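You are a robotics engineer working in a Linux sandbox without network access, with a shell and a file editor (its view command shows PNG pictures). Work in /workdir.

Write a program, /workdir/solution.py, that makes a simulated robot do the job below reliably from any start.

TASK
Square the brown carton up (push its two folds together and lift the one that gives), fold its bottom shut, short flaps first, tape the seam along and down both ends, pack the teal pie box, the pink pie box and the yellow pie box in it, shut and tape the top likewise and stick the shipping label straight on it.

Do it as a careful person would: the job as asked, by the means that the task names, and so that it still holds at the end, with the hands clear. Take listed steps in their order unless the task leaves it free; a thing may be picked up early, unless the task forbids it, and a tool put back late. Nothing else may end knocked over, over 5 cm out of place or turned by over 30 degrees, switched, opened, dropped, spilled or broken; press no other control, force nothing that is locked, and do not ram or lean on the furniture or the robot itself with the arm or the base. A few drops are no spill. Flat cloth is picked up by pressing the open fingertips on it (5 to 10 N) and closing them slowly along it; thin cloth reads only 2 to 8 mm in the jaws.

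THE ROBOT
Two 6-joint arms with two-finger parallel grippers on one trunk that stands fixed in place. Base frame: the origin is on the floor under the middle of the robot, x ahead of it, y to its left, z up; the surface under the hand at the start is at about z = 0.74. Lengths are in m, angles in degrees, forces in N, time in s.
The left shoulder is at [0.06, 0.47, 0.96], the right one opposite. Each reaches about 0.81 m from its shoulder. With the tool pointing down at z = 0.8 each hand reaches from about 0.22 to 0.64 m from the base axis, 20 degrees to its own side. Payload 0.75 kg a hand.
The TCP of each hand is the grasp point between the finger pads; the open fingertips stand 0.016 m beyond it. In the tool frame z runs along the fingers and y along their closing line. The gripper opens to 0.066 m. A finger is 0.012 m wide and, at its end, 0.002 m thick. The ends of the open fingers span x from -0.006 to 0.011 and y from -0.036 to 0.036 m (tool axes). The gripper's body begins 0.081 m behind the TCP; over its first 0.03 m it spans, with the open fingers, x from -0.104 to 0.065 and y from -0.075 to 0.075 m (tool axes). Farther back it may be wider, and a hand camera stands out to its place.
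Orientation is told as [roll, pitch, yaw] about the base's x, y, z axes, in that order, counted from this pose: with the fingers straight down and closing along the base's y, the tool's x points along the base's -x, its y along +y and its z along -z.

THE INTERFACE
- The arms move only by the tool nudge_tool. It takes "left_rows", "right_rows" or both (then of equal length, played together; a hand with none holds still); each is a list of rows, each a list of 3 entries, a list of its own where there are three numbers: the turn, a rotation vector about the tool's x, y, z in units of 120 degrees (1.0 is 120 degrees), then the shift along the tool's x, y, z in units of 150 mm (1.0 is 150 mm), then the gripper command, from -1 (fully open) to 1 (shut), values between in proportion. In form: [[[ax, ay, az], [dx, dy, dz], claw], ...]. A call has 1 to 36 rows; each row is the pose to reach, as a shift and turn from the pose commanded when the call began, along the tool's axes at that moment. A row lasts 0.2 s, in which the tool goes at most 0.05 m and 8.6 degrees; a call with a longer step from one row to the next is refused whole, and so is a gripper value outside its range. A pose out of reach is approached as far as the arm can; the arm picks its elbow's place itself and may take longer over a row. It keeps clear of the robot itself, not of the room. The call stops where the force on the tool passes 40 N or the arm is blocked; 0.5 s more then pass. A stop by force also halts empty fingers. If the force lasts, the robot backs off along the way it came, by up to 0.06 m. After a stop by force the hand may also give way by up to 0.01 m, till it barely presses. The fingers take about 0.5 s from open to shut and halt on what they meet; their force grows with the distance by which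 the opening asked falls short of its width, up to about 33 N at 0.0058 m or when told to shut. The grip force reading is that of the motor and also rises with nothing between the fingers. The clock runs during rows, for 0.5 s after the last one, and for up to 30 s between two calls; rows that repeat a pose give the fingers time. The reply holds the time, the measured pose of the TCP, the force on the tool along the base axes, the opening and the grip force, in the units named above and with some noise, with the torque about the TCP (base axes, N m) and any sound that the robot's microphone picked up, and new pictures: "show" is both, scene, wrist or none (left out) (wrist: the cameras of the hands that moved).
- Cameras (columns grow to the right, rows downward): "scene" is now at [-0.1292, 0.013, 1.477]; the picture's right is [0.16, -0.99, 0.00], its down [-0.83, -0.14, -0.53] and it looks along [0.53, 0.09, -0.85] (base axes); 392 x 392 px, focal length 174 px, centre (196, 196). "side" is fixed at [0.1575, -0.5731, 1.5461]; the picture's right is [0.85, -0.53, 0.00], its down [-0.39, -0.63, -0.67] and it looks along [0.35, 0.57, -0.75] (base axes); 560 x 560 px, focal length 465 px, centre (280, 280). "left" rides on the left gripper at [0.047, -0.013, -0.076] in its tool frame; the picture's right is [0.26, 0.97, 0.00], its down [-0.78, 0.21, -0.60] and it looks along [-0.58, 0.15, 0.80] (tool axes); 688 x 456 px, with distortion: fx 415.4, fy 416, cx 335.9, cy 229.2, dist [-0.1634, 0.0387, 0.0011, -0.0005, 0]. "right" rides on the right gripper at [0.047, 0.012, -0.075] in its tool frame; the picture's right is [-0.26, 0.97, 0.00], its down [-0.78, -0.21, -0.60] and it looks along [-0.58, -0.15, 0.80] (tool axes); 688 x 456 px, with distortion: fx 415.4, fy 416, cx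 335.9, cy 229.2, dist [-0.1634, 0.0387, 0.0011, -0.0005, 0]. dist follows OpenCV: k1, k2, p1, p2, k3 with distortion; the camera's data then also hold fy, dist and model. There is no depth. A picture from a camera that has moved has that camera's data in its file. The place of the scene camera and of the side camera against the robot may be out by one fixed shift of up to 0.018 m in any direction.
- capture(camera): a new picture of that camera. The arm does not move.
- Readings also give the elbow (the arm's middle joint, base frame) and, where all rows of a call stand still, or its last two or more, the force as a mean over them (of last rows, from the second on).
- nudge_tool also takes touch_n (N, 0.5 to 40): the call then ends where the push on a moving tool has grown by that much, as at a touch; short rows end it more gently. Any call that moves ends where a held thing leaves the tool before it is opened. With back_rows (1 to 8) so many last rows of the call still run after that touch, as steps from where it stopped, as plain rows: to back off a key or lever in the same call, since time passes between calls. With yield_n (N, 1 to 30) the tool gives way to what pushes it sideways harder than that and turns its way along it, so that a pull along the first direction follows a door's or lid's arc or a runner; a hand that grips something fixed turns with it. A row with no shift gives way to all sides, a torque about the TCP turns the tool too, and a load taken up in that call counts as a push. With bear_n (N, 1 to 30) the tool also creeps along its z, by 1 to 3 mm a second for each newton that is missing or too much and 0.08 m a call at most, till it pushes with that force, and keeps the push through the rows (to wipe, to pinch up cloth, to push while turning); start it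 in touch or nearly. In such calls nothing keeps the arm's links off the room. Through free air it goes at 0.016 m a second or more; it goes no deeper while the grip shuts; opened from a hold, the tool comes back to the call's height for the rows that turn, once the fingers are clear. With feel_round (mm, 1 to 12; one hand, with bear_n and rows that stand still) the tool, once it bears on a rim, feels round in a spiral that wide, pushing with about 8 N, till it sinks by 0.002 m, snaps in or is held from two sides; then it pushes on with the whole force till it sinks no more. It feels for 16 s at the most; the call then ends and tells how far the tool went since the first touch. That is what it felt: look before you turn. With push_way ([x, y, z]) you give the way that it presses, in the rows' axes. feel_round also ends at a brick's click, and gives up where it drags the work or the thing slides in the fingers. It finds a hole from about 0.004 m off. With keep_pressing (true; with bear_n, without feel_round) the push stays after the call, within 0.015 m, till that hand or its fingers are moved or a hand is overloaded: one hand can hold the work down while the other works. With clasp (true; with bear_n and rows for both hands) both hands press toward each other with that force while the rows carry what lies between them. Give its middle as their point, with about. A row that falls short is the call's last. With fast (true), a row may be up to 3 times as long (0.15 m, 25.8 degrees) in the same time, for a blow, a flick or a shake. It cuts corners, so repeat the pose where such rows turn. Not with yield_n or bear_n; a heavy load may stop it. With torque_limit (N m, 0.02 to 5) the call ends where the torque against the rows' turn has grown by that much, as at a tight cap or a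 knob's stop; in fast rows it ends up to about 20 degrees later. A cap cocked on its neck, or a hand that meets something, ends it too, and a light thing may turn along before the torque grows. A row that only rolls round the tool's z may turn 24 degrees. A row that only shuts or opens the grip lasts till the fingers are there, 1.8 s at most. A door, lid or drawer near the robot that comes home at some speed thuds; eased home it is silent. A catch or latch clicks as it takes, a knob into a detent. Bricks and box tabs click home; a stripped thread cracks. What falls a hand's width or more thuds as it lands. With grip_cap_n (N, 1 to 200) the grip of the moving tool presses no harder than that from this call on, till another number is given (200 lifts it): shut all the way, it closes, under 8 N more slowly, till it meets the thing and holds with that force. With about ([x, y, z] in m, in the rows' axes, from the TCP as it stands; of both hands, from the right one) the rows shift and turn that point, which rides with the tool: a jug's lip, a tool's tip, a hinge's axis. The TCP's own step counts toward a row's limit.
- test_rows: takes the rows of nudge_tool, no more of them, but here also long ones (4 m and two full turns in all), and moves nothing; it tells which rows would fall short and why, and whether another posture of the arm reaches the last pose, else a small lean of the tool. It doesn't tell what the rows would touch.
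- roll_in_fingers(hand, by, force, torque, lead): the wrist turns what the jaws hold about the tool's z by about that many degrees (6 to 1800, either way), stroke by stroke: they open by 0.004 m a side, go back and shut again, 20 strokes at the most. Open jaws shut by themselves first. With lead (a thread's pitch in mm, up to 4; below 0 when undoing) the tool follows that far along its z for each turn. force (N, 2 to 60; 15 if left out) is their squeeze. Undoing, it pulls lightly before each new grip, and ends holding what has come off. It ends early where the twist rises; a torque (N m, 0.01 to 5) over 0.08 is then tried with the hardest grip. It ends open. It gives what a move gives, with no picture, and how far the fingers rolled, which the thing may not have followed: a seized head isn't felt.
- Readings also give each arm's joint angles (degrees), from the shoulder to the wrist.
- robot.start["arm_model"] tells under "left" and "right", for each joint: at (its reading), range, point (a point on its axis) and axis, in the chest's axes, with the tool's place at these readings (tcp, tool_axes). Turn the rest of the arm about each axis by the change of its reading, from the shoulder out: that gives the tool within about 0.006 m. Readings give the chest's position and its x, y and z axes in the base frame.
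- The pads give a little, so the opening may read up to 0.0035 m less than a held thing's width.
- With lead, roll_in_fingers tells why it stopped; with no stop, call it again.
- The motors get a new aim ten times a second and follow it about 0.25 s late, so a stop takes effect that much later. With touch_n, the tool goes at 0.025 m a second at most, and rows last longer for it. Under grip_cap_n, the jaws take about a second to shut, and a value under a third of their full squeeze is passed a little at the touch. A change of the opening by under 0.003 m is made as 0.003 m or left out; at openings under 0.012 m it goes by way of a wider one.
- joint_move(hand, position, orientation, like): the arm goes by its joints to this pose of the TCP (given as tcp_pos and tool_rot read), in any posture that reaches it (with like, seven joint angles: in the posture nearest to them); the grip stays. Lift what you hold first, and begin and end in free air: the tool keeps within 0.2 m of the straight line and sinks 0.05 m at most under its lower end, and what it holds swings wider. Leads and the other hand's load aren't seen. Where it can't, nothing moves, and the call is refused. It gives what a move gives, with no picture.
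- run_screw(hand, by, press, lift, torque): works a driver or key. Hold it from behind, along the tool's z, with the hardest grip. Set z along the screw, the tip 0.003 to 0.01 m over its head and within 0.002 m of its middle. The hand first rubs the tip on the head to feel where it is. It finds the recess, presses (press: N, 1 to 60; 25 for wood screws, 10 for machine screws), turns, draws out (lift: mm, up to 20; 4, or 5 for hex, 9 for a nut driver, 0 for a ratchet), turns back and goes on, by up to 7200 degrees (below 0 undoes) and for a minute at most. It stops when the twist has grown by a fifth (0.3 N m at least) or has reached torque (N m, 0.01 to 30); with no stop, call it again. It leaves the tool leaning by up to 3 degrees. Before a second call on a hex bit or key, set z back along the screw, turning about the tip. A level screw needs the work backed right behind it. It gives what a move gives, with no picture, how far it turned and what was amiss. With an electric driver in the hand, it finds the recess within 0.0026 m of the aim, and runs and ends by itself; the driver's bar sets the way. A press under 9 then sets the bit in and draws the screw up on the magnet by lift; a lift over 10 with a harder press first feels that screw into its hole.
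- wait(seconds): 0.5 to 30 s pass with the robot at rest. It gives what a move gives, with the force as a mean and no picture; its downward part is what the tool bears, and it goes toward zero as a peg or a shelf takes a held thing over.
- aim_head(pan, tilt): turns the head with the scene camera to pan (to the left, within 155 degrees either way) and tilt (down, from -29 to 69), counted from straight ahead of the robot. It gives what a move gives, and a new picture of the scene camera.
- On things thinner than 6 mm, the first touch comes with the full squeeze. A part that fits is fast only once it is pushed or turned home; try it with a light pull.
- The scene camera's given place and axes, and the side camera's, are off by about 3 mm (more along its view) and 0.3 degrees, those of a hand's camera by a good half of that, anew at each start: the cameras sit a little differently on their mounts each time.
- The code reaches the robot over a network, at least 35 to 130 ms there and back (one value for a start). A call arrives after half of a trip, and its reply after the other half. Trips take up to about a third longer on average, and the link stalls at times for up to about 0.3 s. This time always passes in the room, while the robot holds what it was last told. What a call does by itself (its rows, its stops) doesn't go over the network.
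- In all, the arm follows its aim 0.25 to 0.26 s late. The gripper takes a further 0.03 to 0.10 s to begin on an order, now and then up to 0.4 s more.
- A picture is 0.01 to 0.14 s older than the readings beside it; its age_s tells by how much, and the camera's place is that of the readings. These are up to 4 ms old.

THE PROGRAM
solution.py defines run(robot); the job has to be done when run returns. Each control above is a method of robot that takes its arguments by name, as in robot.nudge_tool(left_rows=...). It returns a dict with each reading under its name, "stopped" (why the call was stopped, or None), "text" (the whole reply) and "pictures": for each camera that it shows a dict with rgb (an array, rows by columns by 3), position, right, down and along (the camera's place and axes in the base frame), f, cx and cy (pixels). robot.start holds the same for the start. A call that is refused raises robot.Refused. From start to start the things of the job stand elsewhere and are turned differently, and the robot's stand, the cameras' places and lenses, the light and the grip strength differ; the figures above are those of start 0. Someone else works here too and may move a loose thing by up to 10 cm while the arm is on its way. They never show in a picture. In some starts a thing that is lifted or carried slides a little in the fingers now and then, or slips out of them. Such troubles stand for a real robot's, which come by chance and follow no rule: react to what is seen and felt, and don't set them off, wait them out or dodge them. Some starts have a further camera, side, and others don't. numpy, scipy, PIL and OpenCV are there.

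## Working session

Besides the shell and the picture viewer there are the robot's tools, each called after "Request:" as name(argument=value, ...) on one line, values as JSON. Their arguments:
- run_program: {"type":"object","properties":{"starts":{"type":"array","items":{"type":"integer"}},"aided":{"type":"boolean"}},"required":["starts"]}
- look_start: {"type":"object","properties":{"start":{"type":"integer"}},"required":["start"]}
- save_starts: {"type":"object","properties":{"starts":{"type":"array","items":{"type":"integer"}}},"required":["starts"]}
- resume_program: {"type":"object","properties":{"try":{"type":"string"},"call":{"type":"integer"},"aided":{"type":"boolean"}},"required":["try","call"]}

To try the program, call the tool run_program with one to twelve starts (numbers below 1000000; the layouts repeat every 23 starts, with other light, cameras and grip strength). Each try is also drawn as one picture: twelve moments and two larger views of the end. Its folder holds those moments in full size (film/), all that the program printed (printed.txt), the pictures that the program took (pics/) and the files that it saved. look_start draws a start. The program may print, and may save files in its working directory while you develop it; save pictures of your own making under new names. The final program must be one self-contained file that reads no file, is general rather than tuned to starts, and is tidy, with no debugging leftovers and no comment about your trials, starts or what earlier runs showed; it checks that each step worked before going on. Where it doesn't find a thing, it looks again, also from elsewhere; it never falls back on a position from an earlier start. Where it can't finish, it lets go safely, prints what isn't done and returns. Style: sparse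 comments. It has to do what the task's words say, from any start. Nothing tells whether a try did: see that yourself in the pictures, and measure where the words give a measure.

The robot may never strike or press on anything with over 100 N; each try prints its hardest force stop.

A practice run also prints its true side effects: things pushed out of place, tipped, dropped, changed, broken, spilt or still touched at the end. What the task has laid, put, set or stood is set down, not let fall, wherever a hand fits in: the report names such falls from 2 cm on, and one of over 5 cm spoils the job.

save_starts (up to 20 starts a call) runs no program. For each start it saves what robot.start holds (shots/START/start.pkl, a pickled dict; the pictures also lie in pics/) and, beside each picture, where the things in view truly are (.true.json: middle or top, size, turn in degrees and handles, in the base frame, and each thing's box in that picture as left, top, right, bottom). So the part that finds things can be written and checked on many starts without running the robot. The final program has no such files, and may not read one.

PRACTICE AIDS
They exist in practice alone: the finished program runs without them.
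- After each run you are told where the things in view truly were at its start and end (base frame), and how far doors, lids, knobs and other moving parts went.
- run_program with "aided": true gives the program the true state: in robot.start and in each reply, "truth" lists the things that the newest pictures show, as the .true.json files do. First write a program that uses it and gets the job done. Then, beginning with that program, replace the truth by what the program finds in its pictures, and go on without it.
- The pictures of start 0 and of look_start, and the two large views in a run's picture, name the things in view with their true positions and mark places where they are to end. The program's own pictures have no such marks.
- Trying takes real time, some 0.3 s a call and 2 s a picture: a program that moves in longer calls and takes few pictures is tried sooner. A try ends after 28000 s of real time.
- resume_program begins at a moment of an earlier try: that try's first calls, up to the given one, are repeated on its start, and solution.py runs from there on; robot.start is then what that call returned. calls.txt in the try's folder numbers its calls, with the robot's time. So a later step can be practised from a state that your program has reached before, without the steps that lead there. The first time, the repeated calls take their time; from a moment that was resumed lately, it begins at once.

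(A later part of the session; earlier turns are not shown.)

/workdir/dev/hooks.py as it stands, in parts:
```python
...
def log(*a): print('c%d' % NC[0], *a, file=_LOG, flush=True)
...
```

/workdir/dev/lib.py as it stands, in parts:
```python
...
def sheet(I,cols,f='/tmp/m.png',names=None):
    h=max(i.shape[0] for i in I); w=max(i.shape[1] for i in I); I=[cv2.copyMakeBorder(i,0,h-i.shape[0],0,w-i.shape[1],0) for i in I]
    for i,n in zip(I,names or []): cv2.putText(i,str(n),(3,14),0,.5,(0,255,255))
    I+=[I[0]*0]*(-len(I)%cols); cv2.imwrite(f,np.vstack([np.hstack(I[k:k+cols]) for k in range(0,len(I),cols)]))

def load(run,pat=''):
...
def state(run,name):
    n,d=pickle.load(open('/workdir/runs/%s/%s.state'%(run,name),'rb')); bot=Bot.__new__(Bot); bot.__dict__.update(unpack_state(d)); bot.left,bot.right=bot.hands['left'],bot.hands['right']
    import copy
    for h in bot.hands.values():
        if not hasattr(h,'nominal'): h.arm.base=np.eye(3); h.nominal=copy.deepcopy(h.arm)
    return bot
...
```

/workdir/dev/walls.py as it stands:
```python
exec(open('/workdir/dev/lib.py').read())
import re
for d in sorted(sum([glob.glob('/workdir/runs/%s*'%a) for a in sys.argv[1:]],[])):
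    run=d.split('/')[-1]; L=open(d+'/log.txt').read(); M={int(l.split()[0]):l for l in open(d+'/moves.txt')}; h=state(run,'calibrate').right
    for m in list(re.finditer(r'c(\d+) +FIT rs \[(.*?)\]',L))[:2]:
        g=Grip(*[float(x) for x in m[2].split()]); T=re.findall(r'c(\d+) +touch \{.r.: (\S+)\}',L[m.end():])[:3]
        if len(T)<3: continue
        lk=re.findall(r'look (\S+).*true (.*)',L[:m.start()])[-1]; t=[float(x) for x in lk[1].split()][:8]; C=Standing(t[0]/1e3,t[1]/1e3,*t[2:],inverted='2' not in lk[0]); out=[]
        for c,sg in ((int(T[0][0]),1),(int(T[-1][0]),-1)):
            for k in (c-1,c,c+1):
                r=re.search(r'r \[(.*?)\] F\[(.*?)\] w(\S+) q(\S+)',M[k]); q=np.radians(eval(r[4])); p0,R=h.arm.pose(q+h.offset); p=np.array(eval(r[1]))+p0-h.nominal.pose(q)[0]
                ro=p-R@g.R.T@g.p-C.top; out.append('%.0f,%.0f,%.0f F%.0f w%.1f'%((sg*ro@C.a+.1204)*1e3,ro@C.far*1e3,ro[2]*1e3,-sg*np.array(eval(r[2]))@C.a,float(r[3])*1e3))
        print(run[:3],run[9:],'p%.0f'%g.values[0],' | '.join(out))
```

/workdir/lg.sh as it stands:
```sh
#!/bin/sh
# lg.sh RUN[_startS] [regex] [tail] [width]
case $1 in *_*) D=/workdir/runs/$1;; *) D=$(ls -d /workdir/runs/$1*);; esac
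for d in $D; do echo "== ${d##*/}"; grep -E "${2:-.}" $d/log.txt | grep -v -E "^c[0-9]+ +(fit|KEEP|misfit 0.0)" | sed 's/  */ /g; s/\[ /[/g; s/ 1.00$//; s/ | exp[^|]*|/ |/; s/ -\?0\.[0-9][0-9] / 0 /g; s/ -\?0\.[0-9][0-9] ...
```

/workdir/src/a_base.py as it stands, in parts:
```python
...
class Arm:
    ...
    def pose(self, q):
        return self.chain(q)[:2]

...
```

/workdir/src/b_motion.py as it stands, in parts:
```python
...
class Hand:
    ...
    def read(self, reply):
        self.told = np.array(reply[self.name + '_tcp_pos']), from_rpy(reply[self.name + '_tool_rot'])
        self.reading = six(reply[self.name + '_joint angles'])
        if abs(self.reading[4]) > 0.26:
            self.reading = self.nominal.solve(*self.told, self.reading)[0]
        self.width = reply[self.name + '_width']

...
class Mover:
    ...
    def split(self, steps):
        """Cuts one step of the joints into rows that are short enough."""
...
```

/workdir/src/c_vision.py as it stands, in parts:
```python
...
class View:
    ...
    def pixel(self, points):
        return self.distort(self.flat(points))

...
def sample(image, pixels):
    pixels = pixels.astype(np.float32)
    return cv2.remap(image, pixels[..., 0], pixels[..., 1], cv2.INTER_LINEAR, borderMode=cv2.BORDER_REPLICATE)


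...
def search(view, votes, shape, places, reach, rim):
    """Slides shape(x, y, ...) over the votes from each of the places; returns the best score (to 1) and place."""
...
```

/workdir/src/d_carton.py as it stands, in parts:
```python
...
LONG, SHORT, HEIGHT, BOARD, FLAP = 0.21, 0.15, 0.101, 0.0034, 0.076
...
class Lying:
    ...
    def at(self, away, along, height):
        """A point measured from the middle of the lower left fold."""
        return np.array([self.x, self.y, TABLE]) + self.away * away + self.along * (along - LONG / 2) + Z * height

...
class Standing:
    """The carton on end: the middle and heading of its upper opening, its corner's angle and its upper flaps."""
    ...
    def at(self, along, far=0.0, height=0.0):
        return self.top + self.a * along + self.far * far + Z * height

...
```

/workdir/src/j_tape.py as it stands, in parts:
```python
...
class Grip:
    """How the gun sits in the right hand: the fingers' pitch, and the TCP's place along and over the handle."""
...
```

Request:
run_program(starts=[0,1,3,4,10,6,7,9], aided=true)

```text
start 0: the program ran to its end; ended at 1266 s after 738 calls; force stops 2, the hardest at 40 N; side effects: none; picture: runs/080_start0/film.png
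truly, at the start (base frame, m): brown carton middle [0.454, -0.076, 0.742], turned -101.0 degrees; pie box middle [0.452, 0.135, 0.762], turned 7.0 degrees; brown carton inside top [0.41, -0.068, 0.818], turned -101.0 degrees; pie box middle [0.441, 0.214, 0.762], turned 7.0 degrees; pie box middle [0.431, 0.294, 0.762], turned 7.0 degrees; shipping label middle [0.629, 0.208, 0.815], turned -119.0 degrees; brown carton left bottom flap middle [0.376, -0.031, 0.748], turned to 0.0 degrees (shut 90.0, open 0.0); brown carton front bottom flap middle [0.367, -0.06, 0.742], turned to 0.0 degrees (shut 90.0, open 0.0); order tray middle [0.441, 0.214, 0.745], turned -83.0 degrees; brown carton back bottom flap middle [0.339, -0.208, 0.751], turned to 0.0 degrees (shut 90.0, open 0.0); brown carton left wall middle [0.46, -0.047, 0.748], turned to 2.0 degrees (shut 90.0, open 0.0); label feeder middle [0.652, 0.196, 0.777], turned -119.0 degrees; brown carton right bottom flap middle [0.338, -0.238, 0.744], turned to -0.0 degrees (shut 90.0, open 0.0); brown carton back wall middle [0.427, -0.224, 0.751], turned to 178.0 degrees (shut 90.0, open 0.0); brown carton left top flap middle [0.543, -0.062, 0.748], turned to 0.0 degrees (shut 90.0, open 0.0); brown carton right wall middle [0.421, -0.254, 0.744], turned to 2.0 degrees (shut 90.0, open 0.0)
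truly, at the end (base frame, m): brown carton middle [0.354, -0.168, 0.792], turned 144.0 degrees; shipping label middle [0.415, -0.069, 0.845], turned -125.0 degrees; red tape gun middle [0.539, -0.508, 0.773], turned 23.0 degrees; tool tray middle [0.534, -0.495, 0.745], turned -66.0 degrees; brown carton front top flap middle [0.376, -0.137, 0.843], turned to 90.2 degrees (shut 90.0, open 0.0); brown carton left top flap middle [0.451, -0.145, 0.839], turned to 90.0 degrees (shut 90.0, open 0.0); order tray middle [0.441, 0.214, 0.745], turned -83.0 degrees; brown carton left wall middle [0.483, -0.166, 0.792], turned to 87.4 degrees (shut 90.0, open 0.0)
truly, parts that move: brown carton left bottom flap turns from 90 (shut) to 0 (open) degrees: 0 at the start, 0 to 124.4 on the way, 89.7 at the end; brown carton front bottom flap turns from 90 (shut) to 0 (open) degrees: 0 at the start, -1.5 to 90.3 on the way, 90 at the end; brown carton back bottom flap turns from 90 (shut) to 0 (open) degrees: 0 at the start, -1.6 to 90.3 on the way, 90 at the end; brown carton left wall turns from 90 (shut) to 0 (open) degrees: 2 at the start, 2 to 124.2 on the way, 87.4 at the end; brown carton right bottom flap turns from 90 (shut) to 0 (open) degrees: -0 at the start, -0 to 107.9 on the way, 89.7 at the end; brown carton back wall turns from 90 (shut) to 0 (open) degrees: 178 at the start, 55.8 to 178 on the way, 92.6 at the end; brown carton left top flap turns from 90 (shut) to 0 (open) degrees: 0 at the start, 0 to 126.2 on the way, 90 at the end; brown carton right wall turns from 90 (shut) to 0 (open) degrees: 2 at the start, 2 to 124.2 on the way, 87.4 at the end
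Trouble: a move was stopped: stopped in row 3 (left hand): the force on the tool passed its limit at 40 N (the readings are from after the stop); the commanded pose is now the measured one.
The carton is packed, taped and labelled.

start 1: the program ran to its end; ended at 1292 s after 749 calls; force stops 1, the hardest at 40 N; side effects: none; picture: runs/080_start1/film.png
truly, at the start (base frame, m): brown carton middle [0.462, -0.149, 0.742], turned -88.0 degrees; pie box middle [0.403, 0.121, 0.762], turned -16.0 degrees; brown carton inside top [0.418, -0.151, 0.818], turned -88.0 degrees; pie box middle [0.425, 0.198, 0.762], turned -16.0 degrees; pie box middle [0.447, 0.275, 0.762], turned -16.0 degrees; shipping label middle [0.663, 0.133, 0.815], turned -123.0 degrees; brown carton left bottom flap middle [0.376, -0.122, 0.748], turned to 0.0 degrees (shut 90.0, open 0.0); brown carton front bottom flap middle [0.373, -0.153, 0.742], turned to 0.0 degrees (shut 90.0, open 0.0); order tray middle [0.425, 0.198, 0.745], turned -106.0 degrees; brown carton left wall middle [0.461, -0.119, 0.748], turned to 2.0 degrees (shut 90.0, open 0.0); brown carton left top flap middle [0.546, -0.115, 0.748], turned to 0.0 degrees (shut 90.0, open 0.0); brown carton back bottom flap middle [0.38, -0.302, 0.751], turned to 0.0 degrees (shut 90.0, open 0.0); brown carton front top flap middle [0.551, -0.145, 0.742], turned to 0.0 degrees (shut 90.0, open 0.0); brown carton back wall middle [0.468, -0.299, 0.751], turned to 178.0 degrees (shut 90.0, open 0.0); brown carton right bottom flap middle [0.385, -0.332, 0.744], turned to -0.0 degrees (shut 90.0, open 0.0); brown carton right wall middle [0.47, -0.329, 0.744], turned to 2.0 degrees (shut 90.0, open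 0.0)
truly, at the end (base frame, m): brown carton middle [0.36, -0.177, 0.792], turned 151.0 degrees; pie box middle [0.323, -0.071, 0.765], turned -117.0 degrees; pie box middle [0.389, -0.111, 0.762], turned -118.0 degrees; shipping label middle [0.412, -0.076, 0.845], turned -120.0 degrees; red tape gun middle [0.549, -0.496, 0.773], turned 10.0 degrees; brown carton front top flap middle [0.378, -0.144, 0.843], turned to 90.2 degrees (shut 90.0, open 0.0); tool tray middle [0.546, -0.497, 0.745], turned -80.0 degrees; brown carton left top flap middle [0.454, -0.143, 0.839], turned to 90.0 degrees (shut 90.0, open 0.0); brown carton left wall middle [0.488, -0.161, 0.792], turned to 87.4 degrees (shut 90.0, open 0.0); order tray middle [0.425, 0.198, 0.745], turned -106.0 degrees; brown carton right top flap middle [0.335, -0.073, 0.839], turned to 90.0 degrees (shut 90.0, open 0.0); brown carton back top flap middle [0.41, -0.073, 0.843], turned to 90.3 degrees (shut 90.0, open 0.0)
truly, parts that move: brown carton left bottom flap turns from 90 (shut) to 0 (open) degrees: 0 at the start, 0 to 120.8 on the way, 89.7 at the end; brown carton front bottom flap turns from 90 (shut) to 0 (open) degrees: 0 at the start, -0.9 to 90.3 on the way, 90 at the end; brown carton left wall turns from 90 (shut) to 0 (open) degrees: 2 at the start, 2 to 125.6 on the way, 87.4 at the end; brown carton left top flap turns from 90 (shut) to 0 (open) degrees: 0 at the start, 0 to 126.6 on the way, 90 at the end; brown carton back bottom flap turns from 90 (shut) to 0 (open) degrees: 0 at the start, -1.6 to 90.3 on the way, 90 at the end; brown carton front top flap turns from 90 (shut) to 0 (open) degrees: 0 at the start, -50.5 to 90.3 on the way, 90.2 at the end; brown carton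 back wall turns from 90 (shut) to 0 (open) degrees: 178 at the start, 54.4 to 178 on the way, 92.6 at the end; brown carton right bottom flap turns from 90 (shut) to 0 (open) degrees: -0 at the start, -0 to 108.3 on the way, 89.7 at the end
Trouble: a move was stopped: stopped in row 3 (left hand): the force on the tool passed its limit at 40 N (the readings are from after the stop); the commanded pose is now the measured one.
The carton is packed, taped and labelled.

start 3: the program ran to its end; ended at 1282 s after 778 calls; force stops 0; side effects: none; picture: runs/080_start3/film.png
truly, at the start (base frame, m): brown carton middle [0.476, -0.087, 0.742], turned -95.0 degrees; pie box middle [0.41, 0.128, 0.762], turned -12.0 degrees; brown carton inside top [0.432, -0.083, 0.818], turned -95.0 degrees; pie box middle [0.426, 0.206, 0.762], turned -12.0 degrees; pie box middle [0.443, 0.284, 0.762], turned -12.0 degrees; shipping label middle [0.652, 0.129, 0.815], turned -71.0 degrees; brown carton left bottom flap middle [0.394, -0.05, 0.748], turned to 0.0 degrees (shut 90.0, open 0.0); brown carton front bottom flap middle [0.388, -0.08, 0.742], turned to 0.0 degrees (shut 90.0, open 0.0); brown carton left wall middle [0.479, -0.057, 0.748], turned to 2.0 degrees (shut 90.0, open 0.0); brown carton back bottom flap middle [0.375, -0.229, 0.751], turned to 0.0 degrees (shut 90.0, open 0.0); brown carton right bottom flap middle [0.377, -0.259, 0.744], turned to -0.0 degrees (shut 90.0, open 0.0); brown carton back wall middle [0.464, -0.236, 0.751], turned to 178.0 degrees (shut 90.0, open 0.0); brown carton left top flap middle [0.563, -0.064, 0.748], turned to 0.0 degrees (shut 90.0, open 0.0); brown carton front top flap middle [0.565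, -0.094, 0.742], turned to 0.0 degrees (shut 90.0, open 0.0); order tray middle [0.426, 0.206, 0.745], turned -102.0 degrees; brown carton right wall middle [0.461, -0.266, 0.744], turned to 2.0 degrees (shut 90.0, open 0.0)
truly, at the end (base frame, m): brown carton middle [0.352, -0.169, 0.792], turned 149.0 degrees; shipping label middle [0.652, 0.129, 0.815], turned -71.0 degrees; brown carton left top flap middle [0.447, -0.138, 0.839], turned to 90.0 degrees (shut 90.0, open 0.0); brown carton left wall middle [0.481, -0.156, 0.792], turned to 87.4 degrees (shut 90.0, open 0.0); brown carton front top flap middle [0.372, -0.137, 0.843], turned to 90.2 degrees (shut 90.0, open 0.0); brown carton back top flap middle [0.406, -0.067, 0.843], turned to 90.3 degrees (shut 90.0, open 0.0); brown carton right top flap middle [0.331, -0.065, 0.839], turned to 90.0 degrees (shut 90.0, open 0.0); tool tray middle [0.55, -0.493, 0.745], turned -99.0 degrees; red tape gun middle [0.564, -0.516, 0.775], turned -13.0 degrees; brown carton back wall middle [0.425, -0.034, 0.792], turned to 92.6 degrees (shut 90.0, open 0.0); brown carton right wall middle [0.297, -0.047, 0.792], turned to 87.4 degrees (shut 90.0, open 0.0); leaflet middle [0.844, -0.19, 0.873], turned -90.0 degrees; order tray middle [0.426, 0.206, 0.745], turned -102.0 degrees
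truly, parts that move: brown carton left bottom flap turns from 90 (shut) to 0 (open) degrees: 0 at the start, 0 to 124.1 on the way, 89.7 at the end; brown carton front bottom flap turns from 90 (shut) to 0 (open) degrees: 0 at the start, -0.8 to 90.3 on the way, 90 at the end; brown carton left wall turns from 90 (shut) to 0 (open) degrees: 2 at the start, 2 to 124 on the way, 87.4 at the end; brown carton back bottom flap turns from 90 (shut) to 0 (open) degrees: 0 at the start, -1.7 to 90.3 on the way, 90 at the end; brown carton right bottom flap turns from 90 (shut) to 0 (open) degrees: -0 at the start, -0 to 107.2 on the way, 89.7 at the end; brown carton back wall turns from 90 (shut) to 0 (open) degrees: 178 at the start, 56 to 178 on the way, 92.6 at the end; brown carton left top flap turns from 90 (shut) to 0 (open) degrees: 0 at the start, 0 to 127 on the way, 90 at the end; brown carton front top flap turns from 90 (shut) to 0 (open) degrees: 0 at the start, -50.5 to 90.3 on the way, 90.2 at the end
Trouble: the tape is not complete.
Trouble: the carton has been moved.
Trouble: the tape is not complete.

start 4: the program ran to its end; ended at 932 s after 547 calls; force stops 0; side effects: none; picture: runs/080_start4/film.png
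truly, at the start (base frame, m): brown carton middle [0.461, -0.075, 0.742], turned -87.0 degrees; pie box middle [0.454, 0.265, 0.762], turned 175.0 degrees; brown carton inside top [0.417, -0.078, 0.818], turned -87.0 degrees; pie box middle [0.447, 0.185, 0.762], turned 175.0 degrees; pie box middle [0.441, 0.106, 0.762], turned 175.0 degrees; shipping label middle [0.625, 0.059, 0.815], turned -72.0 degrees; brown carton left bottom flap middle [0.375, -0.05, 0.748], turned to 0.0 degrees (shut 90.0, open 0.0); order tray middle [0.447, 0.185, 0.745], turned 85.0 degrees; brown carton front bottom flap middle [0.373, -0.081, 0.742], turned to 0.0 degrees (shut 90.0, open 0.0); brown carton back bottom flap middle [0.381, -0.23, 0.751], turned to 0.0 degrees (shut 90.0, open 0.0); brown carton left wall middle [0.459, -0.045, 0.748], turned to 2.0 degrees (shut 90.0, open 0.0); brown carton right bottom flap middle [0.387, -0.26, 0.744], turned to -0.0 degrees (shut 90.0, open 0.0); brown carton back wall middle [0.47, -0.225, 0.751], turned to 178.0 degrees (shut 90.0, open 0.0); brown carton left top flap middle [0.544, -0.04, 0.748], turned to 0.0 degrees (shut 90.0, open 0.0); brown carton right wall middle [0.472, -0.255, 0.744], turned to 2.0 degrees (shut 90.0, open 0.0); brown carton front top flap middle [0.55, -0.07, 0.742], turned to 0.0 degrees (shut 90.0, open 0.0)
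truly, at the end (base frame, m): brown carton middle [0.376, -0.191, 0.866], turned -25.0 degrees; pie box middle [0.454, 0.265, 0.762], turned 175.0 degrees; brown carton inside top [0.409, -0.122, 0.911], turned -25.0 degrees; pie box middle [0.447, 0.185, 0.762], turned 175.0 degrees; pie box middle [0.441, 0.106, 0.762], turned 175.0 degrees; shipping label middle [0.633, 0.075, 0.815], turned -68.0 degrees; brown carton right bottom flap middle [0.475, -0.151, 0.913], turned to 89.9 degrees (shut 90.0, open 0.0); brown carton right wall middle [0.508, -0.169, 0.866], turned to 87.4 degrees (shut 90.0, open 0.0); brown carton front bottom flap middle [0.392, -0.157, 0.917], turned to 90.2 degrees (shut 90.0, open 0.0); brown carton right top flap middle [0.508, -0.169, 0.782], turned to 1.0 degrees (shut 90.0, open 0.0); brown carton back bottom flap middle [0.431, -0.09, 0.917], turned to 90.3 degrees (shut 90.0, open 0.0); brown carton front top flap middle [0.376, -0.191, 0.778], turned to 0.7 degrees (shut 90.0, open 0.0); brown carton left bottom flap middle [0.349, -0.095, 0.913], turned to 89.9 degrees (shut 90.0, open 0.0); brown carton back wall middle [0.448, -0.055, 0.866], turned to 92.6 degrees (shut 90.0, open 0.0); brown carton left wall middle [0.315, -0.078, 0.866], turned to 87.4 degrees (shut 90.0, open 0.0); leaflet middle [0.794, -0.24, 0.873], turned -90.0 degrees
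truly, parts that move: brown carton left bottom flap turns from 90 (shut) to 0 (open) degrees: 0 at the start, 0 to 123.1 on the way, 89.9 at the end; brown carton front bottom flap turns from 90 (shut) to 0 (open) degrees: 0 at the start, -2.5 to 90.3 on the way, 90.2 at the end; brown carton back bottom flap turns from 90 (shut) to 0 (open) degrees: 0 at the start, -1.6 to 90.3 on the way, 90.3 at the end; brown carton left wall turns from 90 (shut) to 0 (open) degrees: 2 at the start, 2 to 122.8 on the way, 87.4 at the end; brown carton right bottom flap turns from 90 (shut) to 0 (open) degrees: -0 at the start, -0 to 109 on the way, 89.9 at the end; brown carton back wall turns from 90 (shut) to 0 (open) degrees: 178 at the start, 57.2 to 178 on the way, 92.6 at the end; brown carton left top flap turns from 90 (shut) to 0 (open) degrees: 0 at the start, 0 to 10 on the way, 7.6 at the end; brown carton right wall turns from 90 (shut) to 0 (open) degrees: 2 at the start, 2 to 122.8 on the way, 87.4 at the end
Trouble: the tape is not complete.
Trouble: the tape is not complete.
Trouble: the tape is not complete.

start 10: the program ran to its end; ended at 1397 s after 810 calls; force stops 1, the hardest at 40 N; side effects: none; picture: runs/080_start10/film.png
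truly, at the start (base frame, m): brown carton middle [0.374, -0.115, 0.742], turned -76.0 degrees; pie box middle [0.364, 0.15, 0.762], turned -26.0 degrees; brown carton inside top [0.331, -0.126, 0.818], turned -76.0 degrees; pie box middle [0.4, 0.222, 0.762], turned -26.0 degrees; pie box middle [0.435, 0.294, 0.762], turned -26.0 degrees; shipping label middle [0.609, 0.12, 0.815], turned -102.0 degrees; brown carton left bottom flap middle [0.285, -0.106, 0.748], turned to 0.0 degrees (shut 90.0, open 0.0); brown carton front bottom flap middle [0.288, -0.137, 0.742], turned to 0.0 degrees (shut 90.0, open 0.0); brown carton left wall middle [0.367, -0.086, 0.748], turned to 2.0 degrees (shut 90.0, open 0.0); brown carton left top flap middle [0.449, -0.065, 0.748], turned to 0.0 degrees (shut 90.0, open 0.0); order tray middle [0.4, 0.222, 0.745], turned -116.0 degrees; brown carton front top flap middle [0.46, -0.093, 0.742], turned to 0.0 degrees (shut 90.0, open 0.0); brown carton back bottom flap middle [0.325, -0.282, 0.751], turned to 0.0 degrees (shut 90.0, open 0.0); brown carton back wall middle [0.411, -0.26, 0.751], turned to 178.0 degrees (shut 90.0, open 0.0); brown carton right bottom flap middle [0.336, -0.31, 0.744], turned to -0.0 degrees (shut 90.0, open 0.0); brown carton right wall middle [0.419, -0.289, 0.744], turned to 2.0 degrees (shut 90.0, open 0.0)
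truly, at the end (base frame, m): brown carton middle [0.355, -0.176, 0.792], turned 150.0 degrees; shipping label middle [0.609, 0.12, 0.815], turned -102.0 degrees; brown carton left top flap middle [0.449, -0.145, 0.839], turned to 90.0 degrees (shut 90.0, open 0.0); brown carton left wall middle [0.483, -0.162, 0.792], turned to 87.4 degrees (shut 90.0, open 0.0); brown carton front top flap middle [0.374, -0.143, 0.843], turned to 90.2 degrees (shut 90.0, open 0.0); brown carton back top flap middle [0.407, -0.074, 0.843], turned to 90.3 degrees (shut 90.0, open 0.0); brown carton right top flap middle [0.332, -0.072, 0.839], turned to 90.0 degrees (shut 90.0, open 0.0); leaflet middle [0.755, -0.198, 0.873], turned -82.0 degrees; red tape gun middle [0.502, -0.537, 0.773], turned 3.0 degrees; brown carton back wall middle [0.427, -0.041, 0.792], turned to 92.6 degrees (shut 90.0, open 0.0); tool tray middle [0.502, -0.539, 0.745], turned -88.0 degrees; brown carton right wall middle [0.299, -0.054, 0.792], turned to 87.4 degrees (shut 90.0, open 0.0); order tray middle [0.4, 0.222, 0.745], turned -116.0 degrees; label feeder middle [0.635, 0.115, 0.777], turned -102.0 degrees
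truly, parts that move: brown carton left bottom flap turns from 90 (shut) to 0 (open) degrees: 0 at the start, 0 to 122.1 on the way, 89.7 at the end; brown carton front bottom flap turns from 90 (shut) to 0 (open) degrees: 0 at the start, -2.3 to 90.3 on the way, 90 at the end; brown carton left wall turns from 90 (shut) to 0 (open) degrees: 2 at the start, 2 to 123.5 on the way, 87.4 at the end; brown carton left top flap turns from 90 (shut) to 0 (open) degrees: 0 at the start, 0 to 126.1 on the way, 90 at the end; brown carton front top flap turns from 90 (shut) to 0 (open) degrees: 0 at the start, -50.6 to 90.3 on the way, 90.2 at the end; brown carton back bottom flap turns from 90 (shut) to 0 (open) degrees: 0 at the start, -1.7 to 90.3 on the way, 90 at the end; brown carton back wall turns from 90 (shut) to 0 (open) degrees: 178 at the start, 56.5 to 178 on the way, 92.6 at the end; brown carton right bottom flap turns from 90 (shut) to 0 (open) degrees: -0 at the start, -0 to 107.7 on the way, 89.7 at the end
Trouble: a move was stopped: stopped in row 3 (left hand): the force on the tool passed its limit at 40 N (the readings are from after the stop); the commanded pose is now the measured one.
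Trouble: the tape is not complete.
Trouble: the tape is not complete.

start 6: the program ran to its end; ended at 1432 s after 875 calls; force stops 0; side effects: none; picture: runs/080_start6/film.png
truly, at the start (base frame, m): brown carton middle [0.451, -0.12, 0.742], turned -81.0 degrees; pie box middle [0.379, 0.225, 0.762], turned -95.0 degrees; brown carton inside top [0.407, -0.127, 0.818], turned -81.0 degrees; pie box middle [0.459, 0.218, 0.762], turned -95.0 degrees; pie box middle [0.538, 0.211, 0.762], turned -95.0 degrees; shipping label middle [0.663, 0.181, 0.815], turned -102.0 degrees; brown carton left bottom flap middle [0.363, -0.103, 0.748], turned to 0.0 degrees (shut 90.0, open 0.0); brown carton front bottom flap middle [0.364, -0.134, 0.742], turned to 0.0 degrees (shut 90.0, open 0.0); brown carton left wall middle [0.447, -0.09, 0.748], turned to 2.0 degrees (shut 90.0, open 0.0); brown carton left top flap middle [0.53, -0.077, 0.748], turned to 0.0 degrees (shut 90.0, open 0.0); brown carton back bottom flap middle [0.387, -0.282, 0.751], turned to 0.0 degrees (shut 90.0, open 0.0); brown carton front top flap middle [0.539, -0.106, 0.742], turned to 0.0 degrees (shut 90.0, open 0.0); brown carton back wall middle [0.475, -0.268, 0.751], turned to 178.0 degrees (shut 90.0, open 0.0); brown carton right bottom flap middle [0.396, -0.311, 0.744], turned to -0.0 degrees (shut 90.0, open 0.0); brown carton right wall middle [0.48, -0.298, 0.744], turned to 2.0 degrees (shut 90.0, open 0.0); brown carton back top flap middle [0.563, -0.254, 0.751], turned to 0.0 degrees (shut 90.0, open 0.0)
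truly, at the end (base frame, m): brown carton middle [0.35, -0.182, 0.792], turned 150.0 degrees; pie box middle [0.452, -0.156, 0.765], turned -119.0 degrees; brown carton inside top [0.389, -0.116, 0.748], turned 150.0 degrees; pie box middle [0.32, -0.081, 0.765], turned -116.0 degrees; pie box middle [0.385, -0.117, 0.761], turned -120.0 degrees; shipping label middle [0.407, -0.086, 0.845], turned -120.0 degrees; red tape gun middle [0.539, -0.537, 0.773], turned -12.0 degrees; brown carton front top flap middle [0.37, -0.149, 0.843], turned to 90.2 degrees (shut 90.0, open 0.0); tool tray middle [0.532, -0.519, 0.745], turned -101.0 degrees; brown carton left top flap middle [0.448, -0.15, 0.839], turned to 90.0 degrees (shut 90.0, open 0.0); order tray middle [0.459, 0.218, 0.745], turned 175.0 degrees; brown carton left wall middle [0.481, -0.169, 0.792], turned to 89.7 degrees (shut 90.0, open 0.0); brown carton right top flap middle [0.329, -0.081, 0.839], turned to 90.0 degrees (shut 90.0, open 0.0); brown carton back top flap middle [0.408, -0.082, 0.843], turned to 90.3 degrees (shut 90.0, open 0.0)
truly, parts that move: brown carton left bottom flap turns from 90 (shut) to 0 (open) degrees: 0 at the start, 0 to 119.6 on the way, 89.7 at the end; brown carton front bottom flap turns from 90 (shut) to 0 (open) degrees: 0 at the start, -0.7 to 90.3 on the way, 90 at the end; brown carton left wall turns from 90 (shut) to 0 (open) degrees: 2 at the start, 2 to 125.5 on the way, 89.7 at the end; brown carton left top flap turns from 90 (shut) to 0 (open) degrees: 0 at the start, 0 to 127.2 on the way, 90 at the end; brown carton back bottom flap turns from 90 (shut) to 0 (open) degrees: 0 at the start, -1.6 to 90.3 on the way, 90 at the end; brown carton front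 top flap turns from 90 (shut) to 0 (open) degrees: 0 at the start, -49.8 to 90.3 on the way, 90.2 at the end; brown carton back wall turns from 90 (shut) to 0 (open) degrees: 178 at the start, 54.5 to 178 on the way, 90.3 at the end; brown carton right bottom flap turns from 90 (shut) to 0 (open) degrees: -0 at the start, -0 to 106.1 on the way, 89.7 at the end
Trouble: the tape is not complete.
Trouble: a move was stopped: stopped in row 1 (left hand): the held thing left the tool; the commanded pose is now the measured one.
The carton is packed, taped and labelled.

start 7: the program ran to its end; ended at 864 s after 522 calls; force stops 0; side effects: none; picture: runs/080_start7/film.png
truly, at the start (base frame, m): brown carton middle [0.441, -0.059, 0.742], turned -82.0 degrees; pie box middle [0.406, 0.134, 0.762], turned -4.0 degrees; brown carton inside top [0.397, -0.065, 0.818], turned -82.0 degrees; pie box middle [0.412, 0.213, 0.762], turned -4.0 degrees; pie box middle [0.418, 0.293, 0.762], turned -4.0 degrees; shipping label middle [0.645, 0.194, 0.815], turned -70.0 degrees; order tray middle [0.412, 0.213, 0.745], turned -94.0 degrees; brown carton left bottom flap middle [0.353, -0.041, 0.748], turned to 0.0 degrees (shut 90.0, open 0.0); brown carton front bottom flap middle [0.353, -0.072, 0.742], turned to 0.0 degrees (shut 90.0, open 0.0); brown carton left wall middle [0.437, -0.029, 0.748], turned to 2.0 degrees (shut 90.0, open 0.0); brown carton left top flap middle [0.521, -0.017, 0.748], turned to 0.0 degrees (shut 90.0, open 0.0); brown carton back bottom flap middle [0.375, -0.22, 0.751], turned to 0.0 degrees (shut 90.0, open 0.0); brown carton front top flap middle [0.529, -0.046, 0.742], turned to 0.0 degrees (shut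 90.0, open 0.0); brown carton back wall middle [0.463, -0.208, 0.751], turned to 178.0 degrees (shut 90.0, open 0.0); brown carton right bottom flap middle [0.383, -0.249, 0.744], turned to -0.0 degrees (shut 90.0, open 0.0); brown carton right wall middle [0.467, -0.238, 0.744], turned to 2.0 degrees (shut 90.0, open 0.0)
truly, at the end (base frame, m): brown carton middle [0.349, -0.182, 0.866], turned -29.0 degrees; pie box middle [0.406, 0.134, 0.762], turned -4.0 degrees; brown carton inside top [0.386, -0.115, 0.911], turned -29.0 degrees; pie box middle [0.412, 0.213, 0.762], turned -4.0 degrees; pie box middle [0.418, 0.293, 0.762], turned -4.0 degrees; shipping label middle [0.645, 0.194, 0.815], turned -70.0 degrees; brown carton right bottom flap middle [0.45, -0.149, 0.913], turned to 89.9 degrees (shut 90.0, open 0.0); brown carton right wall middle [0.483, -0.169, 0.866], turned to 87.4 degrees (shut 90.0, open 0.0); brown carton front bottom flap middle [0.368, -0.149, 0.917], turned to 90.2 degrees (shut 90.0, open 0.0); brown carton back bottom flap middle [0.411, -0.085, 0.917], turned to 90.2 degrees (shut 90.0, open 0.0); brown carton right top flap middle [0.482, -0.169, 0.782], turned to 0.0 degrees (shut 90.0, open 0.0); brown carton left bottom flap middle [0.329, -0.085, 0.913], turned to 89.9 degrees (shut 90.0, open 0.0); brown carton back wall middle [0.43, -0.052, 0.866], turned to 92.6 degrees (shut 90.0, open 0.0); brown carton front top flap middle [0.35, -0.181, 0.778], turned to 1.8 degrees (shut 90.0, open 0.0); brown carton left wall middle [0.296, -0.065, 0.866], turned to 87.4 degrees (shut 90.0, open 0.0); red tape gun middle [0.498, -0.525, 0.776], turned -28.0 degrees
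truly, parts that move: brown carton left bottom flap turns from 90 (shut) to 0 (open) degrees: 0 at the start, 0 to 122.5 on the way, 89.9 at the end; brown carton front bottom flap turns from 90 (shut) to 0 (open) degrees: 0 at the start, -2 to 90.3 on the way, 90.2 at the end; brown carton left wall turns from 90 (shut) to 0 (open) degrees: 2 at the start, 2 to 125.1 on the way, 87.4 at the end; brown carton left top flap turns from 90 (shut) to 0 (open) degrees: 0 at the start, 0 to 0 on the way, -0 at the end; brown carton back bottom flap turns from 90 (shut) to 0 (open) degrees: 0 at the start, -1.6 to 90.3 on the way, 90.2 at the end; brown carton front top flap turns from 90 (shut) to 0 (open) degrees: 0 at the start, -4.3 to 3.1 on the way, 1.8 at the end; brown carton back wall turns from 90 (shut) to 0 (open) degrees: 178 at the start, 54.9 to 178 on the way, 92.6 at the end; brown carton right bottom flap turns from 90 (shut) to 0 (open) degrees: -0 at the start, -0 to 108.1 on the way, 89.9 at the end
Trouble: the tape is not complete.
Trouble: the tape is not complete.
Trouble: the tape is not complete.

start 9: the program ran to its end; ended at 760 s after 447 calls; force stops 2, the hardest at 40 N; side effects: order carton front bottom is still touched; picture: runs/080_start9/film.png
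truly, at the start (base frame, m): brown carton middle [0.429, -0.1, 0.742], turned -103.0 degrees; pie box middle [0.448, 0.114, 0.762], turned -2.0 degrees; brown carton inside top [0.386, -0.09, 0.818], turned -103.0 degrees; pie box middle [0.451, 0.194, 0.762], turned -2.0 degrees; pie box middle [0.453, 0.274, 0.762], turned -2.0 degrees; shipping label middle [0.67, 0.162, 0.815], turned -119.0 degrees; brown carton front bottom flap middle [0.343, -0.08, 0.742], turned to 0.0 degrees (shut 90.0, open 0.0); brown carton left bottom flap middle [0.353, -0.052, 0.748], turned to 0.0 degrees (shut 90.0, open 0.0); order tray middle [0.451, 0.194, 0.745], turned -92.0 degrees; brown carton back bottom flap middle [0.309, -0.226, 0.751], turned to 0.0 degrees (shut 90.0, open 0.0); brown carton left wall middle [0.436, -0.071, 0.748], turned to 2.0 degrees (shut 90.0, open 0.0); brown carton back wall middle [0.395, -0.246, 0.751], turned to 178.0 degrees (shut 90.0, open 0.0); brown carton left top flap middle [0.519, -0.09, 0.748], turned to 0.0 degrees (shut 90.0, open 0.0); brown carton front top flap middle [0.516, -0.12, 0.742], turned to 0.0 degrees (shut 90.0, open 0.0); brown carton back top flap middle [0.482, -0.266, 0.751], turned to 0.0 degrees (shut 90.0, open 0.0); label feeder middle [0.692, 0.149, 0.777], turned -119.0 degrees
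truly, at the end (base frame, m): brown carton middle [0.364, -0.189, 0.866], turned -27.0 degrees; pie box middle [0.448, 0.114, 0.762], turned -2.0 degrees; brown carton inside top [0.398, -0.121, 0.911], turned -27.0 degrees; pie box middle [0.451, 0.194, 0.762], turned -2.0 degrees; pie box middle [0.453, 0.274, 0.762], turned -2.0 degrees; shipping label middle [0.67, 0.162, 0.815], turned -119.0 degrees; brown carton left bottom flap middle [0.339, -0.093, 0.913], turned to 90.0 degrees (shut 90.0, open 0.0); brown carton front bottom flap middle [0.381, -0.155, 0.917], turned to 90.3 degrees (shut 90.0, open 0.0); brown carton left wall middle [0.306, -0.074, 0.866], turned to 87.4 degrees (shut 90.0, open 0.0); brown carton back bottom flap middle [0.422, -0.089, 0.917], turned to 90.3 degrees (shut 90.0, open 0.0); tool tray middle [0.526, -0.486, 0.745], turned -104.0 degrees; brown carton back wall middle [0.439, -0.055, 0.866], turned to 92.6 degrees (shut 90.0, open 0.0); red tape gun middle [0.538, -0.503, 0.775], turned -18.0 degrees; brown carton right bottom flap middle [0.463, -0.152, 0.913], turned to 90.0 degrees (shut 90.0, open 0.0); brown carton left top flap middle [0.306, -0.074, 0.782], turned to 0.0 degrees (shut 90.0, open 0.0); brown carton front top flap middle [0.364, -0.189, 0.778], turned to 1.0 degrees (shut 90.0, open 0.0)
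truly, parts that move: brown carton front bottom flap turns from 90 (shut) to 0 (open) degrees: 0 at the start, -1.5 to 90.3 on the way, 90.3 at the end; brown carton left bottom flap turns from 90 (shut) to 0 (open) degrees: 0 at the start, 0 to 123.2 on the way, 90 at the end; brown carton back bottom flap turns from 90 (shut) to 0 (open) degrees: 0 at the start, -1.7 to 90.3 on the way, 90.3 at the end; brown carton left wall turns from 90 (shut) to 0 (open) degrees: 2 at the start, 2 to 125 on the way, 87.4 at the end; brown carton back wall turns from 90 (shut) to 0 (open) degrees: 178 at the start, 55 to 178 on the way, 92.6 at the end; brown carton left top flap turns from 90 (shut) to 0 (open) degrees: 0 at the start, 0 to 0 on the way, 0 at the end; brown carton front top flap turns from 90 (shut) to 0 (open) degrees: 0 at the start, -4.8 to 1.6 on the way, 1 at the end; brown carton back top flap turns from 90 (shut) to 0 (open) degrees: 0 at the start, -0.4 to 3.5 on the way, 0.3 at the end
Trouble: the tape is not complete.
Trouble: a move was stopped: stopped in row 3 (right hand): the force on the tool passed its limit at 40 N (the readings are from after the stop); the commanded pose is now the measured one.
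Trouble: a move was stopped: stopped in row 3 (right hand): the force on the tool passed its limit at 40 N (the readings are from after the stop); the commanded pose is now the measured one.
```

```bash
cd /workdir && ./lg.sh 080 'TROUBLE|STOP|REF|Trace|on top|taped F' 6 150; tail -qn1 runs/080*/printed.txt
```

```text
== 080_start0
c543 STOP row 3 (left hand): the force on the tool passed its limit at 40 N (the readings are from after the stop)
c543 TROUBLE shut_tape2 a move was stopped: row 3 (left hand): the force on the tool passed its limit at 40 N (the readings [1956, 1758]
c548 STOP row 5 (left hand): the force on the tool passed its limit at 40 N (the readings are from after the stop)
c709 on top 5 38 0 | true 4 37 1
c736 on top 6 38 0 | true 5 37 1
== 080_start1
c545 STOP row 3 (left hand): the force on the tool passed its limit at 40 N (the readings are from after the stop)
c545 TROUBLE shut_tape2 a move was stopped: row 3 (left hand): the force on the tool passed its limit at 40 N (the readings [1956, 1758]
c720 on top -1 38 0 | true 0 37 -0.06
c747 on top 0 39 0 | true 1 37 -0.28
== 080_start10
c571 TROUBLE shut_tape2 a move was stopped: row 3 (left hand): the force on the tool passed its limit at 40 N (the readings [1956, 1758]
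c714 taped False
c714 TROUBLE shut_tape2 the tape is not complete [1969]
c728 taped False
c808 taped False
c808 TROUBLE shut_tape2 the tape is not complete [1969]
== 080_start3
c327 taped False
c327 TROUBLE shut_tape the tape is not complete [1969]
c341 taped False
c565 TROUBLE open_for_packing the carton has been moved [2183, 2144, 1295]
c776 taped False
c776 TROUBLE shut_tape2 the tape is not complete [1969]
== 080_start4
c354 taped False
c431 taped False
c431 TROUBLE shut_tape the tape is not complete [1969]
c467 taped False
c545 taped False
c545 TROUBLE shut_tape the tape is not complete [1969]
== 080_start6
c319 taped False
c319 TROUBLE shut_tape the tape is not complete [1969]
c579 STOP row 1 (left hand): the held thing left the tool
c580 TROUBLE open_for_packing a move was stopped: row 1 (left hand): the held thing left the tool[2183, 2145, 1080]
c846 on top -1 34 0 | true 0 34 0.02
c873 on top 0 34 0 | true 0 35 0.10
== 080_start7
c329 taped False
c408 taped False
c408 TROUBLE shut_tape the tape is not complete [1969]
c443 taped False
c520 taped False
c520 TROUBLE shut_tape the tape is not complete [1969]
== 080_start9
c374 GUN TROUBLE a move was stopped: row 3 (right hand): the force on the tool passed its limit at 40 N (t
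c381 TROUBLE shut_tape a move was stopped: row 3 (right hand): the force on the tool passed its limit at 40 N (the reading [1966, 1915]
c399 taped False
c438 STOP row 3 (right hand): the force on the tool passed its limit at 40 N (the readings are from after the stop)
c438 GUN TROUBLE a move was stopped: row 3 (right hand): the force on the tool passed its limit at 40 N (t
c445 TROUBLE shut_tape a move was stopped: row 3 (right hand): the force on the tool passed its limit at 40 N (the reading [1966, 1915]
The carton is packed, taped and labelled.
The carton is packed, taped and labelled.
Trouble: the tape is not complete.
Trouble: the tape is not complete.
Trouble: the tape is not complete.
The carton is packed, taped and labelled.
Trouble: the tape is not complete.
Trouble: a move was stopped: stopped in row 3 (right hand): the force on the tool passed its limit at 40 N (the readings are from after the stop); the commanded pose is now the measured one.
```

```bash
cd /workdir && python3 dev/walls.py 080 | cut -c1-170; cat > dev/ends.py <<'E'
exec(open('/workdir/dev/lib.py').read())
import re
I=[];N=[]
def warp(v,C,end):
    f,d=np.meshgrid(np.linspace(-.06,.06,120),np.linspace(-.005,.085,90)); P=C.at(end*(LONG/2+BOARD))+f[...,None]*C.far-d[...,None]*Z
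    im=sample(v.rgb,v.pixel(P)).astype(float); return np.clip(im[...,::-1]*130/np.median(im),0,255).astype(np.uint8)
for d in sorted(sum([glob.glob('/workdir/runs/%s*'%a) for a in sys.argv[1:]],[])):
    run=d.split('/')[-1]; L=open(d+'/log.txt').read(); done=set()
    for m in re.finditer(r'c(\d+) look (\S+) \S+ \| exp .*? \| got (.*?) \|.*\nc(\d+) taped (\w)',L):
        if m[2] in done: continue
        done.add(m[2]); g=np.array(m[3].split(),float); g[:2]/=1e3; C=Standing(*g,inverted='2' not in m[2])
        I.append(np.vstack([warp(load(run,'%04d_'%int(m[4]))[0],C,-1),warp(load(run,'%04d_'%(int(m[1])-1))[0],C,1)])); N.append(run[9:]+('t ' if '2' in m[2] else 'b ')+m[5])
sheet(I,min(8,len(I)),names=N)
E
python3 dev/ends.py 080
```

```text
Traceback (most recent call last):
  File "/workdir/dev/walls.py", line 11, in <module>
    r=re.search(r'r \[(.*?)\] F\[(.*?)\] w(\S+) q(\S+)',M[k]); q=np.radians(eval(r[4])); p0,R=h.arm.pose(q+h.offset); p=np.array(eval(r[1]))+p0-h.nominal.pose(q)[0]
                                                                                 ~^^^
TypeError: 'NoneType' object is not subscriptable
```

View /tmp/m.png

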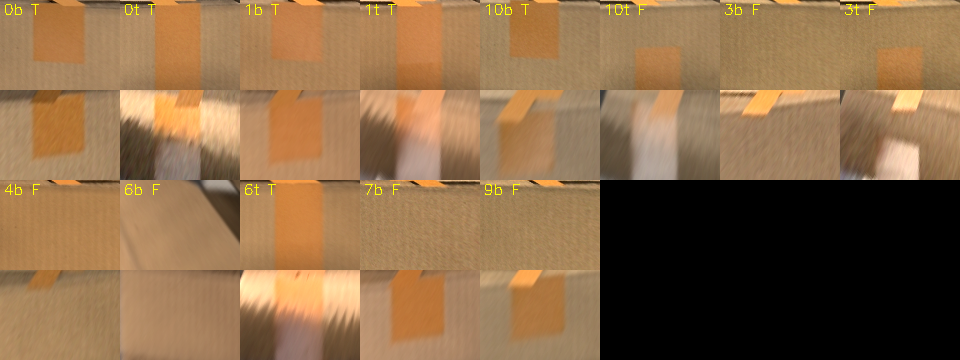

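```bash
cd /workdir && cat > dev/walls.py <<'E'
exec(open('/workdir/dev/lib.py').read())
import re
for d in sorted(sum([glob.glob('/workdir/runs/%s*'%a) for a in sys.argv[1:]],[])):
    run=d.split('/')[-1]; L=open(d+'/log.txt').read(); M={int(l.split()[0]):l for l in open(d+'/moves.txt')}; h=state(run,'calibrate').right; done=set()
    for m in re.finditer(r'c(\d+) +FIT rs \[(.*?)\]',L):
        g=Grip(*[float(x) for x in m[2].split()]); rest=L[m.end():]; res=re.search(r'taped (\w)',rest)
        if not res: continue
        T=re.findall(r'c(\d+) +touch \{.r.: (\S+)\}',rest[:res.start()]); lk=re.findall(r'look (\S+).*true (.*)',L[:m.start()])[-1]
        if len(T) not in (3,5) or lk[0] in done: continue
        done.add(lk[0]); t=[float(x) for x in lk[1].split()][:8]; C=Standing(t[0]/1e3,t[1]/1e3,*t[2:],inverted='2' not in lk[0]); out=[]
        for c,sg in ((int(T[len(T)//2-1][0]),1),(int(T[-1][0]),-1)):
            for k in (c,c+1):
                r=re.search(r'r \[(.*?)\] F\[(.*?)\] w(\S+) q(\S+)',M[k]); q=np.radians(eval(r[4])); p0,R=h.arm.pose(q+h.offset); p=np.array(eval(r[1]))+p0-h.nominal.pose(q)[0]
                A=R@g.R.T; ro=p-A@g.p-C.top; out.append('%.0f,%.0f,%.0f F%.0f w%.1f y%.0f'%((sg*ro@C.a+.1204)*1e3,ro@C.far*1e3,ro[2]*1e3,-sg*np.array(eval(r[2]))@C.a,float(r[3])*1e3,np.degrees(A[:,2]@C.a)))
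        print(run[9:],'t' if '2' in lk[0] else 'b',res[1],'p%.0f c%.0f'%(g.values[0],t[3]),' | '.join(out))
E
python3 dev/walls.py 080; ls dev; grep -rn -i -E "tape" dev/*.md NOTES* 2>/dev/null | head
```

```text
0 b T p49 c87 17,8,-57 F18 w23.1 y-2 | 17,-3,-11 F11 w23.1 y-3 | 30,9,-4 F13 w22.9 y2 | 42,5,-48 F5 w23.3 y3
0 t T p52 c93 18,9,-57 F16 w22.9 y-1 | 18,-1,-9 F9 w23.0 y-3 | 19,10,-4 F15 w22.7 y2 | 19,11,-51 F7 w22.7 y1
1 b T p50 c87 19,6,-57 F18 w23.2 y-3 | 17,-3,-8 F7 w23.2 y-4 | 27,8,0 F13 w22.4 y1 | 39,4,-46 F7 w22.4 y1
1 t T p50 c93 17,4,-58 F16 w23.2 y-2 | 20,-8,-7 F10 w23.2 y-3 | 8,9,-4 F14 w23.2 y0 | 8,8,-51 F9 w23.2 y1
10 b T p49 c87 25,8,-57 F18 w24.4 y-2 | 27,-8,-8 F10 w24.2 y-3 | 29,9,-5 F13 w24.5 y2 | 32,9,-51 F7 w25.3 y1
10 t F p50 c93 20,7,-58 F16 w23.4 y-2 | 29,-4,-8 F9 w25.0 y-4 | 14,8,-9 F15 w24.0 y1 | 14,4,-53 F8 w24.0 y1
3 b F p49 c87 26,12,-58 F18 w24.3 y-2 | 33,-1,-8 F10 w24.8 y-2 | 28,10,-4 F13 w25.3 y2 | 42,10,-44 F6 w25.5 y1
3 t F p49 c93 22,8,-59 F15 w24.0 y-3 | 30,-2,-10 F7 w24.4 y-3 | 26,13,-7 F13 w24.6 y2 | 31,14,-52 F7 w25.0 y1
4 b F p49 c87 30,8,-59 F16 w25.2 y-2 | 37,-1,-9 F8 w25.5 y-3 | 24,10,-4 F14 w25.8 y1 | 34,7,-46 F7 w25.8 y1
6 b F p63 c87 29,1,-61 F16 w23.9 y-1 | 45,-1,-7 F-4 w24.9 y-2 | 42,7,6 F13 w25.7 y2 | 51,8,-36 F8 w25.7 y1
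6 t T p49 c90 17,8,-58 F18 w23.1 y-2 | 21,-6,-7 F11 w23.3 y-3 | 11,10,-4 F15 w23.1 y1 | 10,9,-52 F9 w23.1 y1
7 b F p52 c87 28,7,-57 F16 w25.0 y-3 | 31,-4,-8 F14 w25.7 y-4 | 24,10,-4 F14 w24.2 y2 | 27,11,-49 F8 w25.0 y1
9 b F p51 c87 24,8,-58 F17 w24.5 y-3 | 31,-4,-6 F9 w24.8 y-5 | 30,5,-3 F13 w24.1 y1 | 36,8,-51 F7 w25.0 y1
agg.py
base.py
bench.py
body.py
bot2.py
bot3.py
cal1.py
cal2.py
cal3.py
cal4.py
cal5.py
dry.py
dry2.py
dryhooks.py
drytruth.txt
e1.py
e10.py
e11.py
e12.py
e13.py
e14.py
e15.py
e16.py
e17.py
e18.py
e19.py
e2.py
e20.py
e21.py
e22.py
e23.py
e24.py
e25.py
e26.py
e27.py
e28.py
e29.py
e3.py
e30.py
e31.py
e32.py
e33.py
e34.py
e35.py
e36.py
e37.py
e38.py
e39.py
e4.py
e40.py
e41.py
e42.py
e43.py
e44.py
e45.py
e46.py
e47.py
e48.py
e49.py
e5.py
e50.py
e6.py
e7.py
e8.py
e9.py
ed.py
ends.py
geo.py
gun.py
guns.py
hooks.py
id4.py
ident.py
ident2.py
ident3.py
kin.py
lay.py
layouts.pkl
lib.py
m1.py
m2.py
mont.py
moved.py
ortho.py
pies.py
plan1.py
plan2.py
plan3.py
plan4.py
r.py
rel.py
st.py
stripes.py
t.py
t10.py
t7.py
t9.py
takes.py
tops.py
tracks.py
truths.py
vis.py
walls.py
x.py
NOTES.md:7:- Card: square, turn over, short flaps, long flaps, tape (about 50 mm down each end), turn back, pack, shut, tape, label on top, long side along the carton, on one flap.
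NOTES.md:12:- Gun (frame u fwd, w left, U up when lying; origin roller centre at tape mid height z=.773; start22 origin (.6415,-.520)): roller r .012 len .052; roll (-.1045,.060) r .0545 top +.023, hub r .037;
NOTES.md:16:- Rolling gun (phi 20, ~7N) on flat carton's wall laid NO tape (run 009). Calibrated roller height exact to <1mm.
NOTES.md:35:- run 028: clasp on end walls of the UNTAPED carton (tip line along height axis) shears it & slips. -> use single pinch of back bottom flap for 1st tumble
NOTES.md:37:- plan3.py: normal gun grip has NO continuous tape path (q6 crosses 180). Yawed grip (housing over handle) OK at psi~150, centre ~(.39,-.13) (left must reach it too: <=.72 from shoulder)
NOTES.md:39:- run 030: symmetric 1-point pushes on short flaps SHEAR the untaped carton (collapse to 40deg). Pinch has tiny torsional friction (18mm off COM -> pivots 4.5deg). -> hold long flap w/ right, left folds flap 1 (squaring end = left wall when back held)
NOTES.md:51:- run 044: TAPE LAID on top (ff 5N, phi 15-20), 'heard: rip', drag ~6N; segments predefined (half on each flap). No tape on start wall with ff 3N local lean 72. keep 'T' call 201 (roller at s=-.013)
NOTES.md:52:- run 045: half-laid tape holds flaps at 90. Roller lags ~30-50mm (drag ~7N) -> closed loop roll(). keep 'S' call 208 (L steadies on far flap, roller s~-.01)
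NOTES.md:53:- run 046: top drag Ft~5.3N at Fn 4; pads give ~3deg/Nm, pried open >1.3Nm. Roller must overshoot the far corner. 'snap' when roller ~9cm from tape end (fresh tab appears). keep 'E' call 215 (roller s=.09)
NOTES.md:56:- run 049 (e37): WORKS whole tape: top Fn 5.5 lean 10 (drag 1.5), lean to 50 at s=.1, overshoot, wall Fn 3 lean 60 to h=-.055, pull away 10cm -> snap. Gun return OK with roll -12 (pivots to 47 when level, lands nose first). keep 'D' call 267
```

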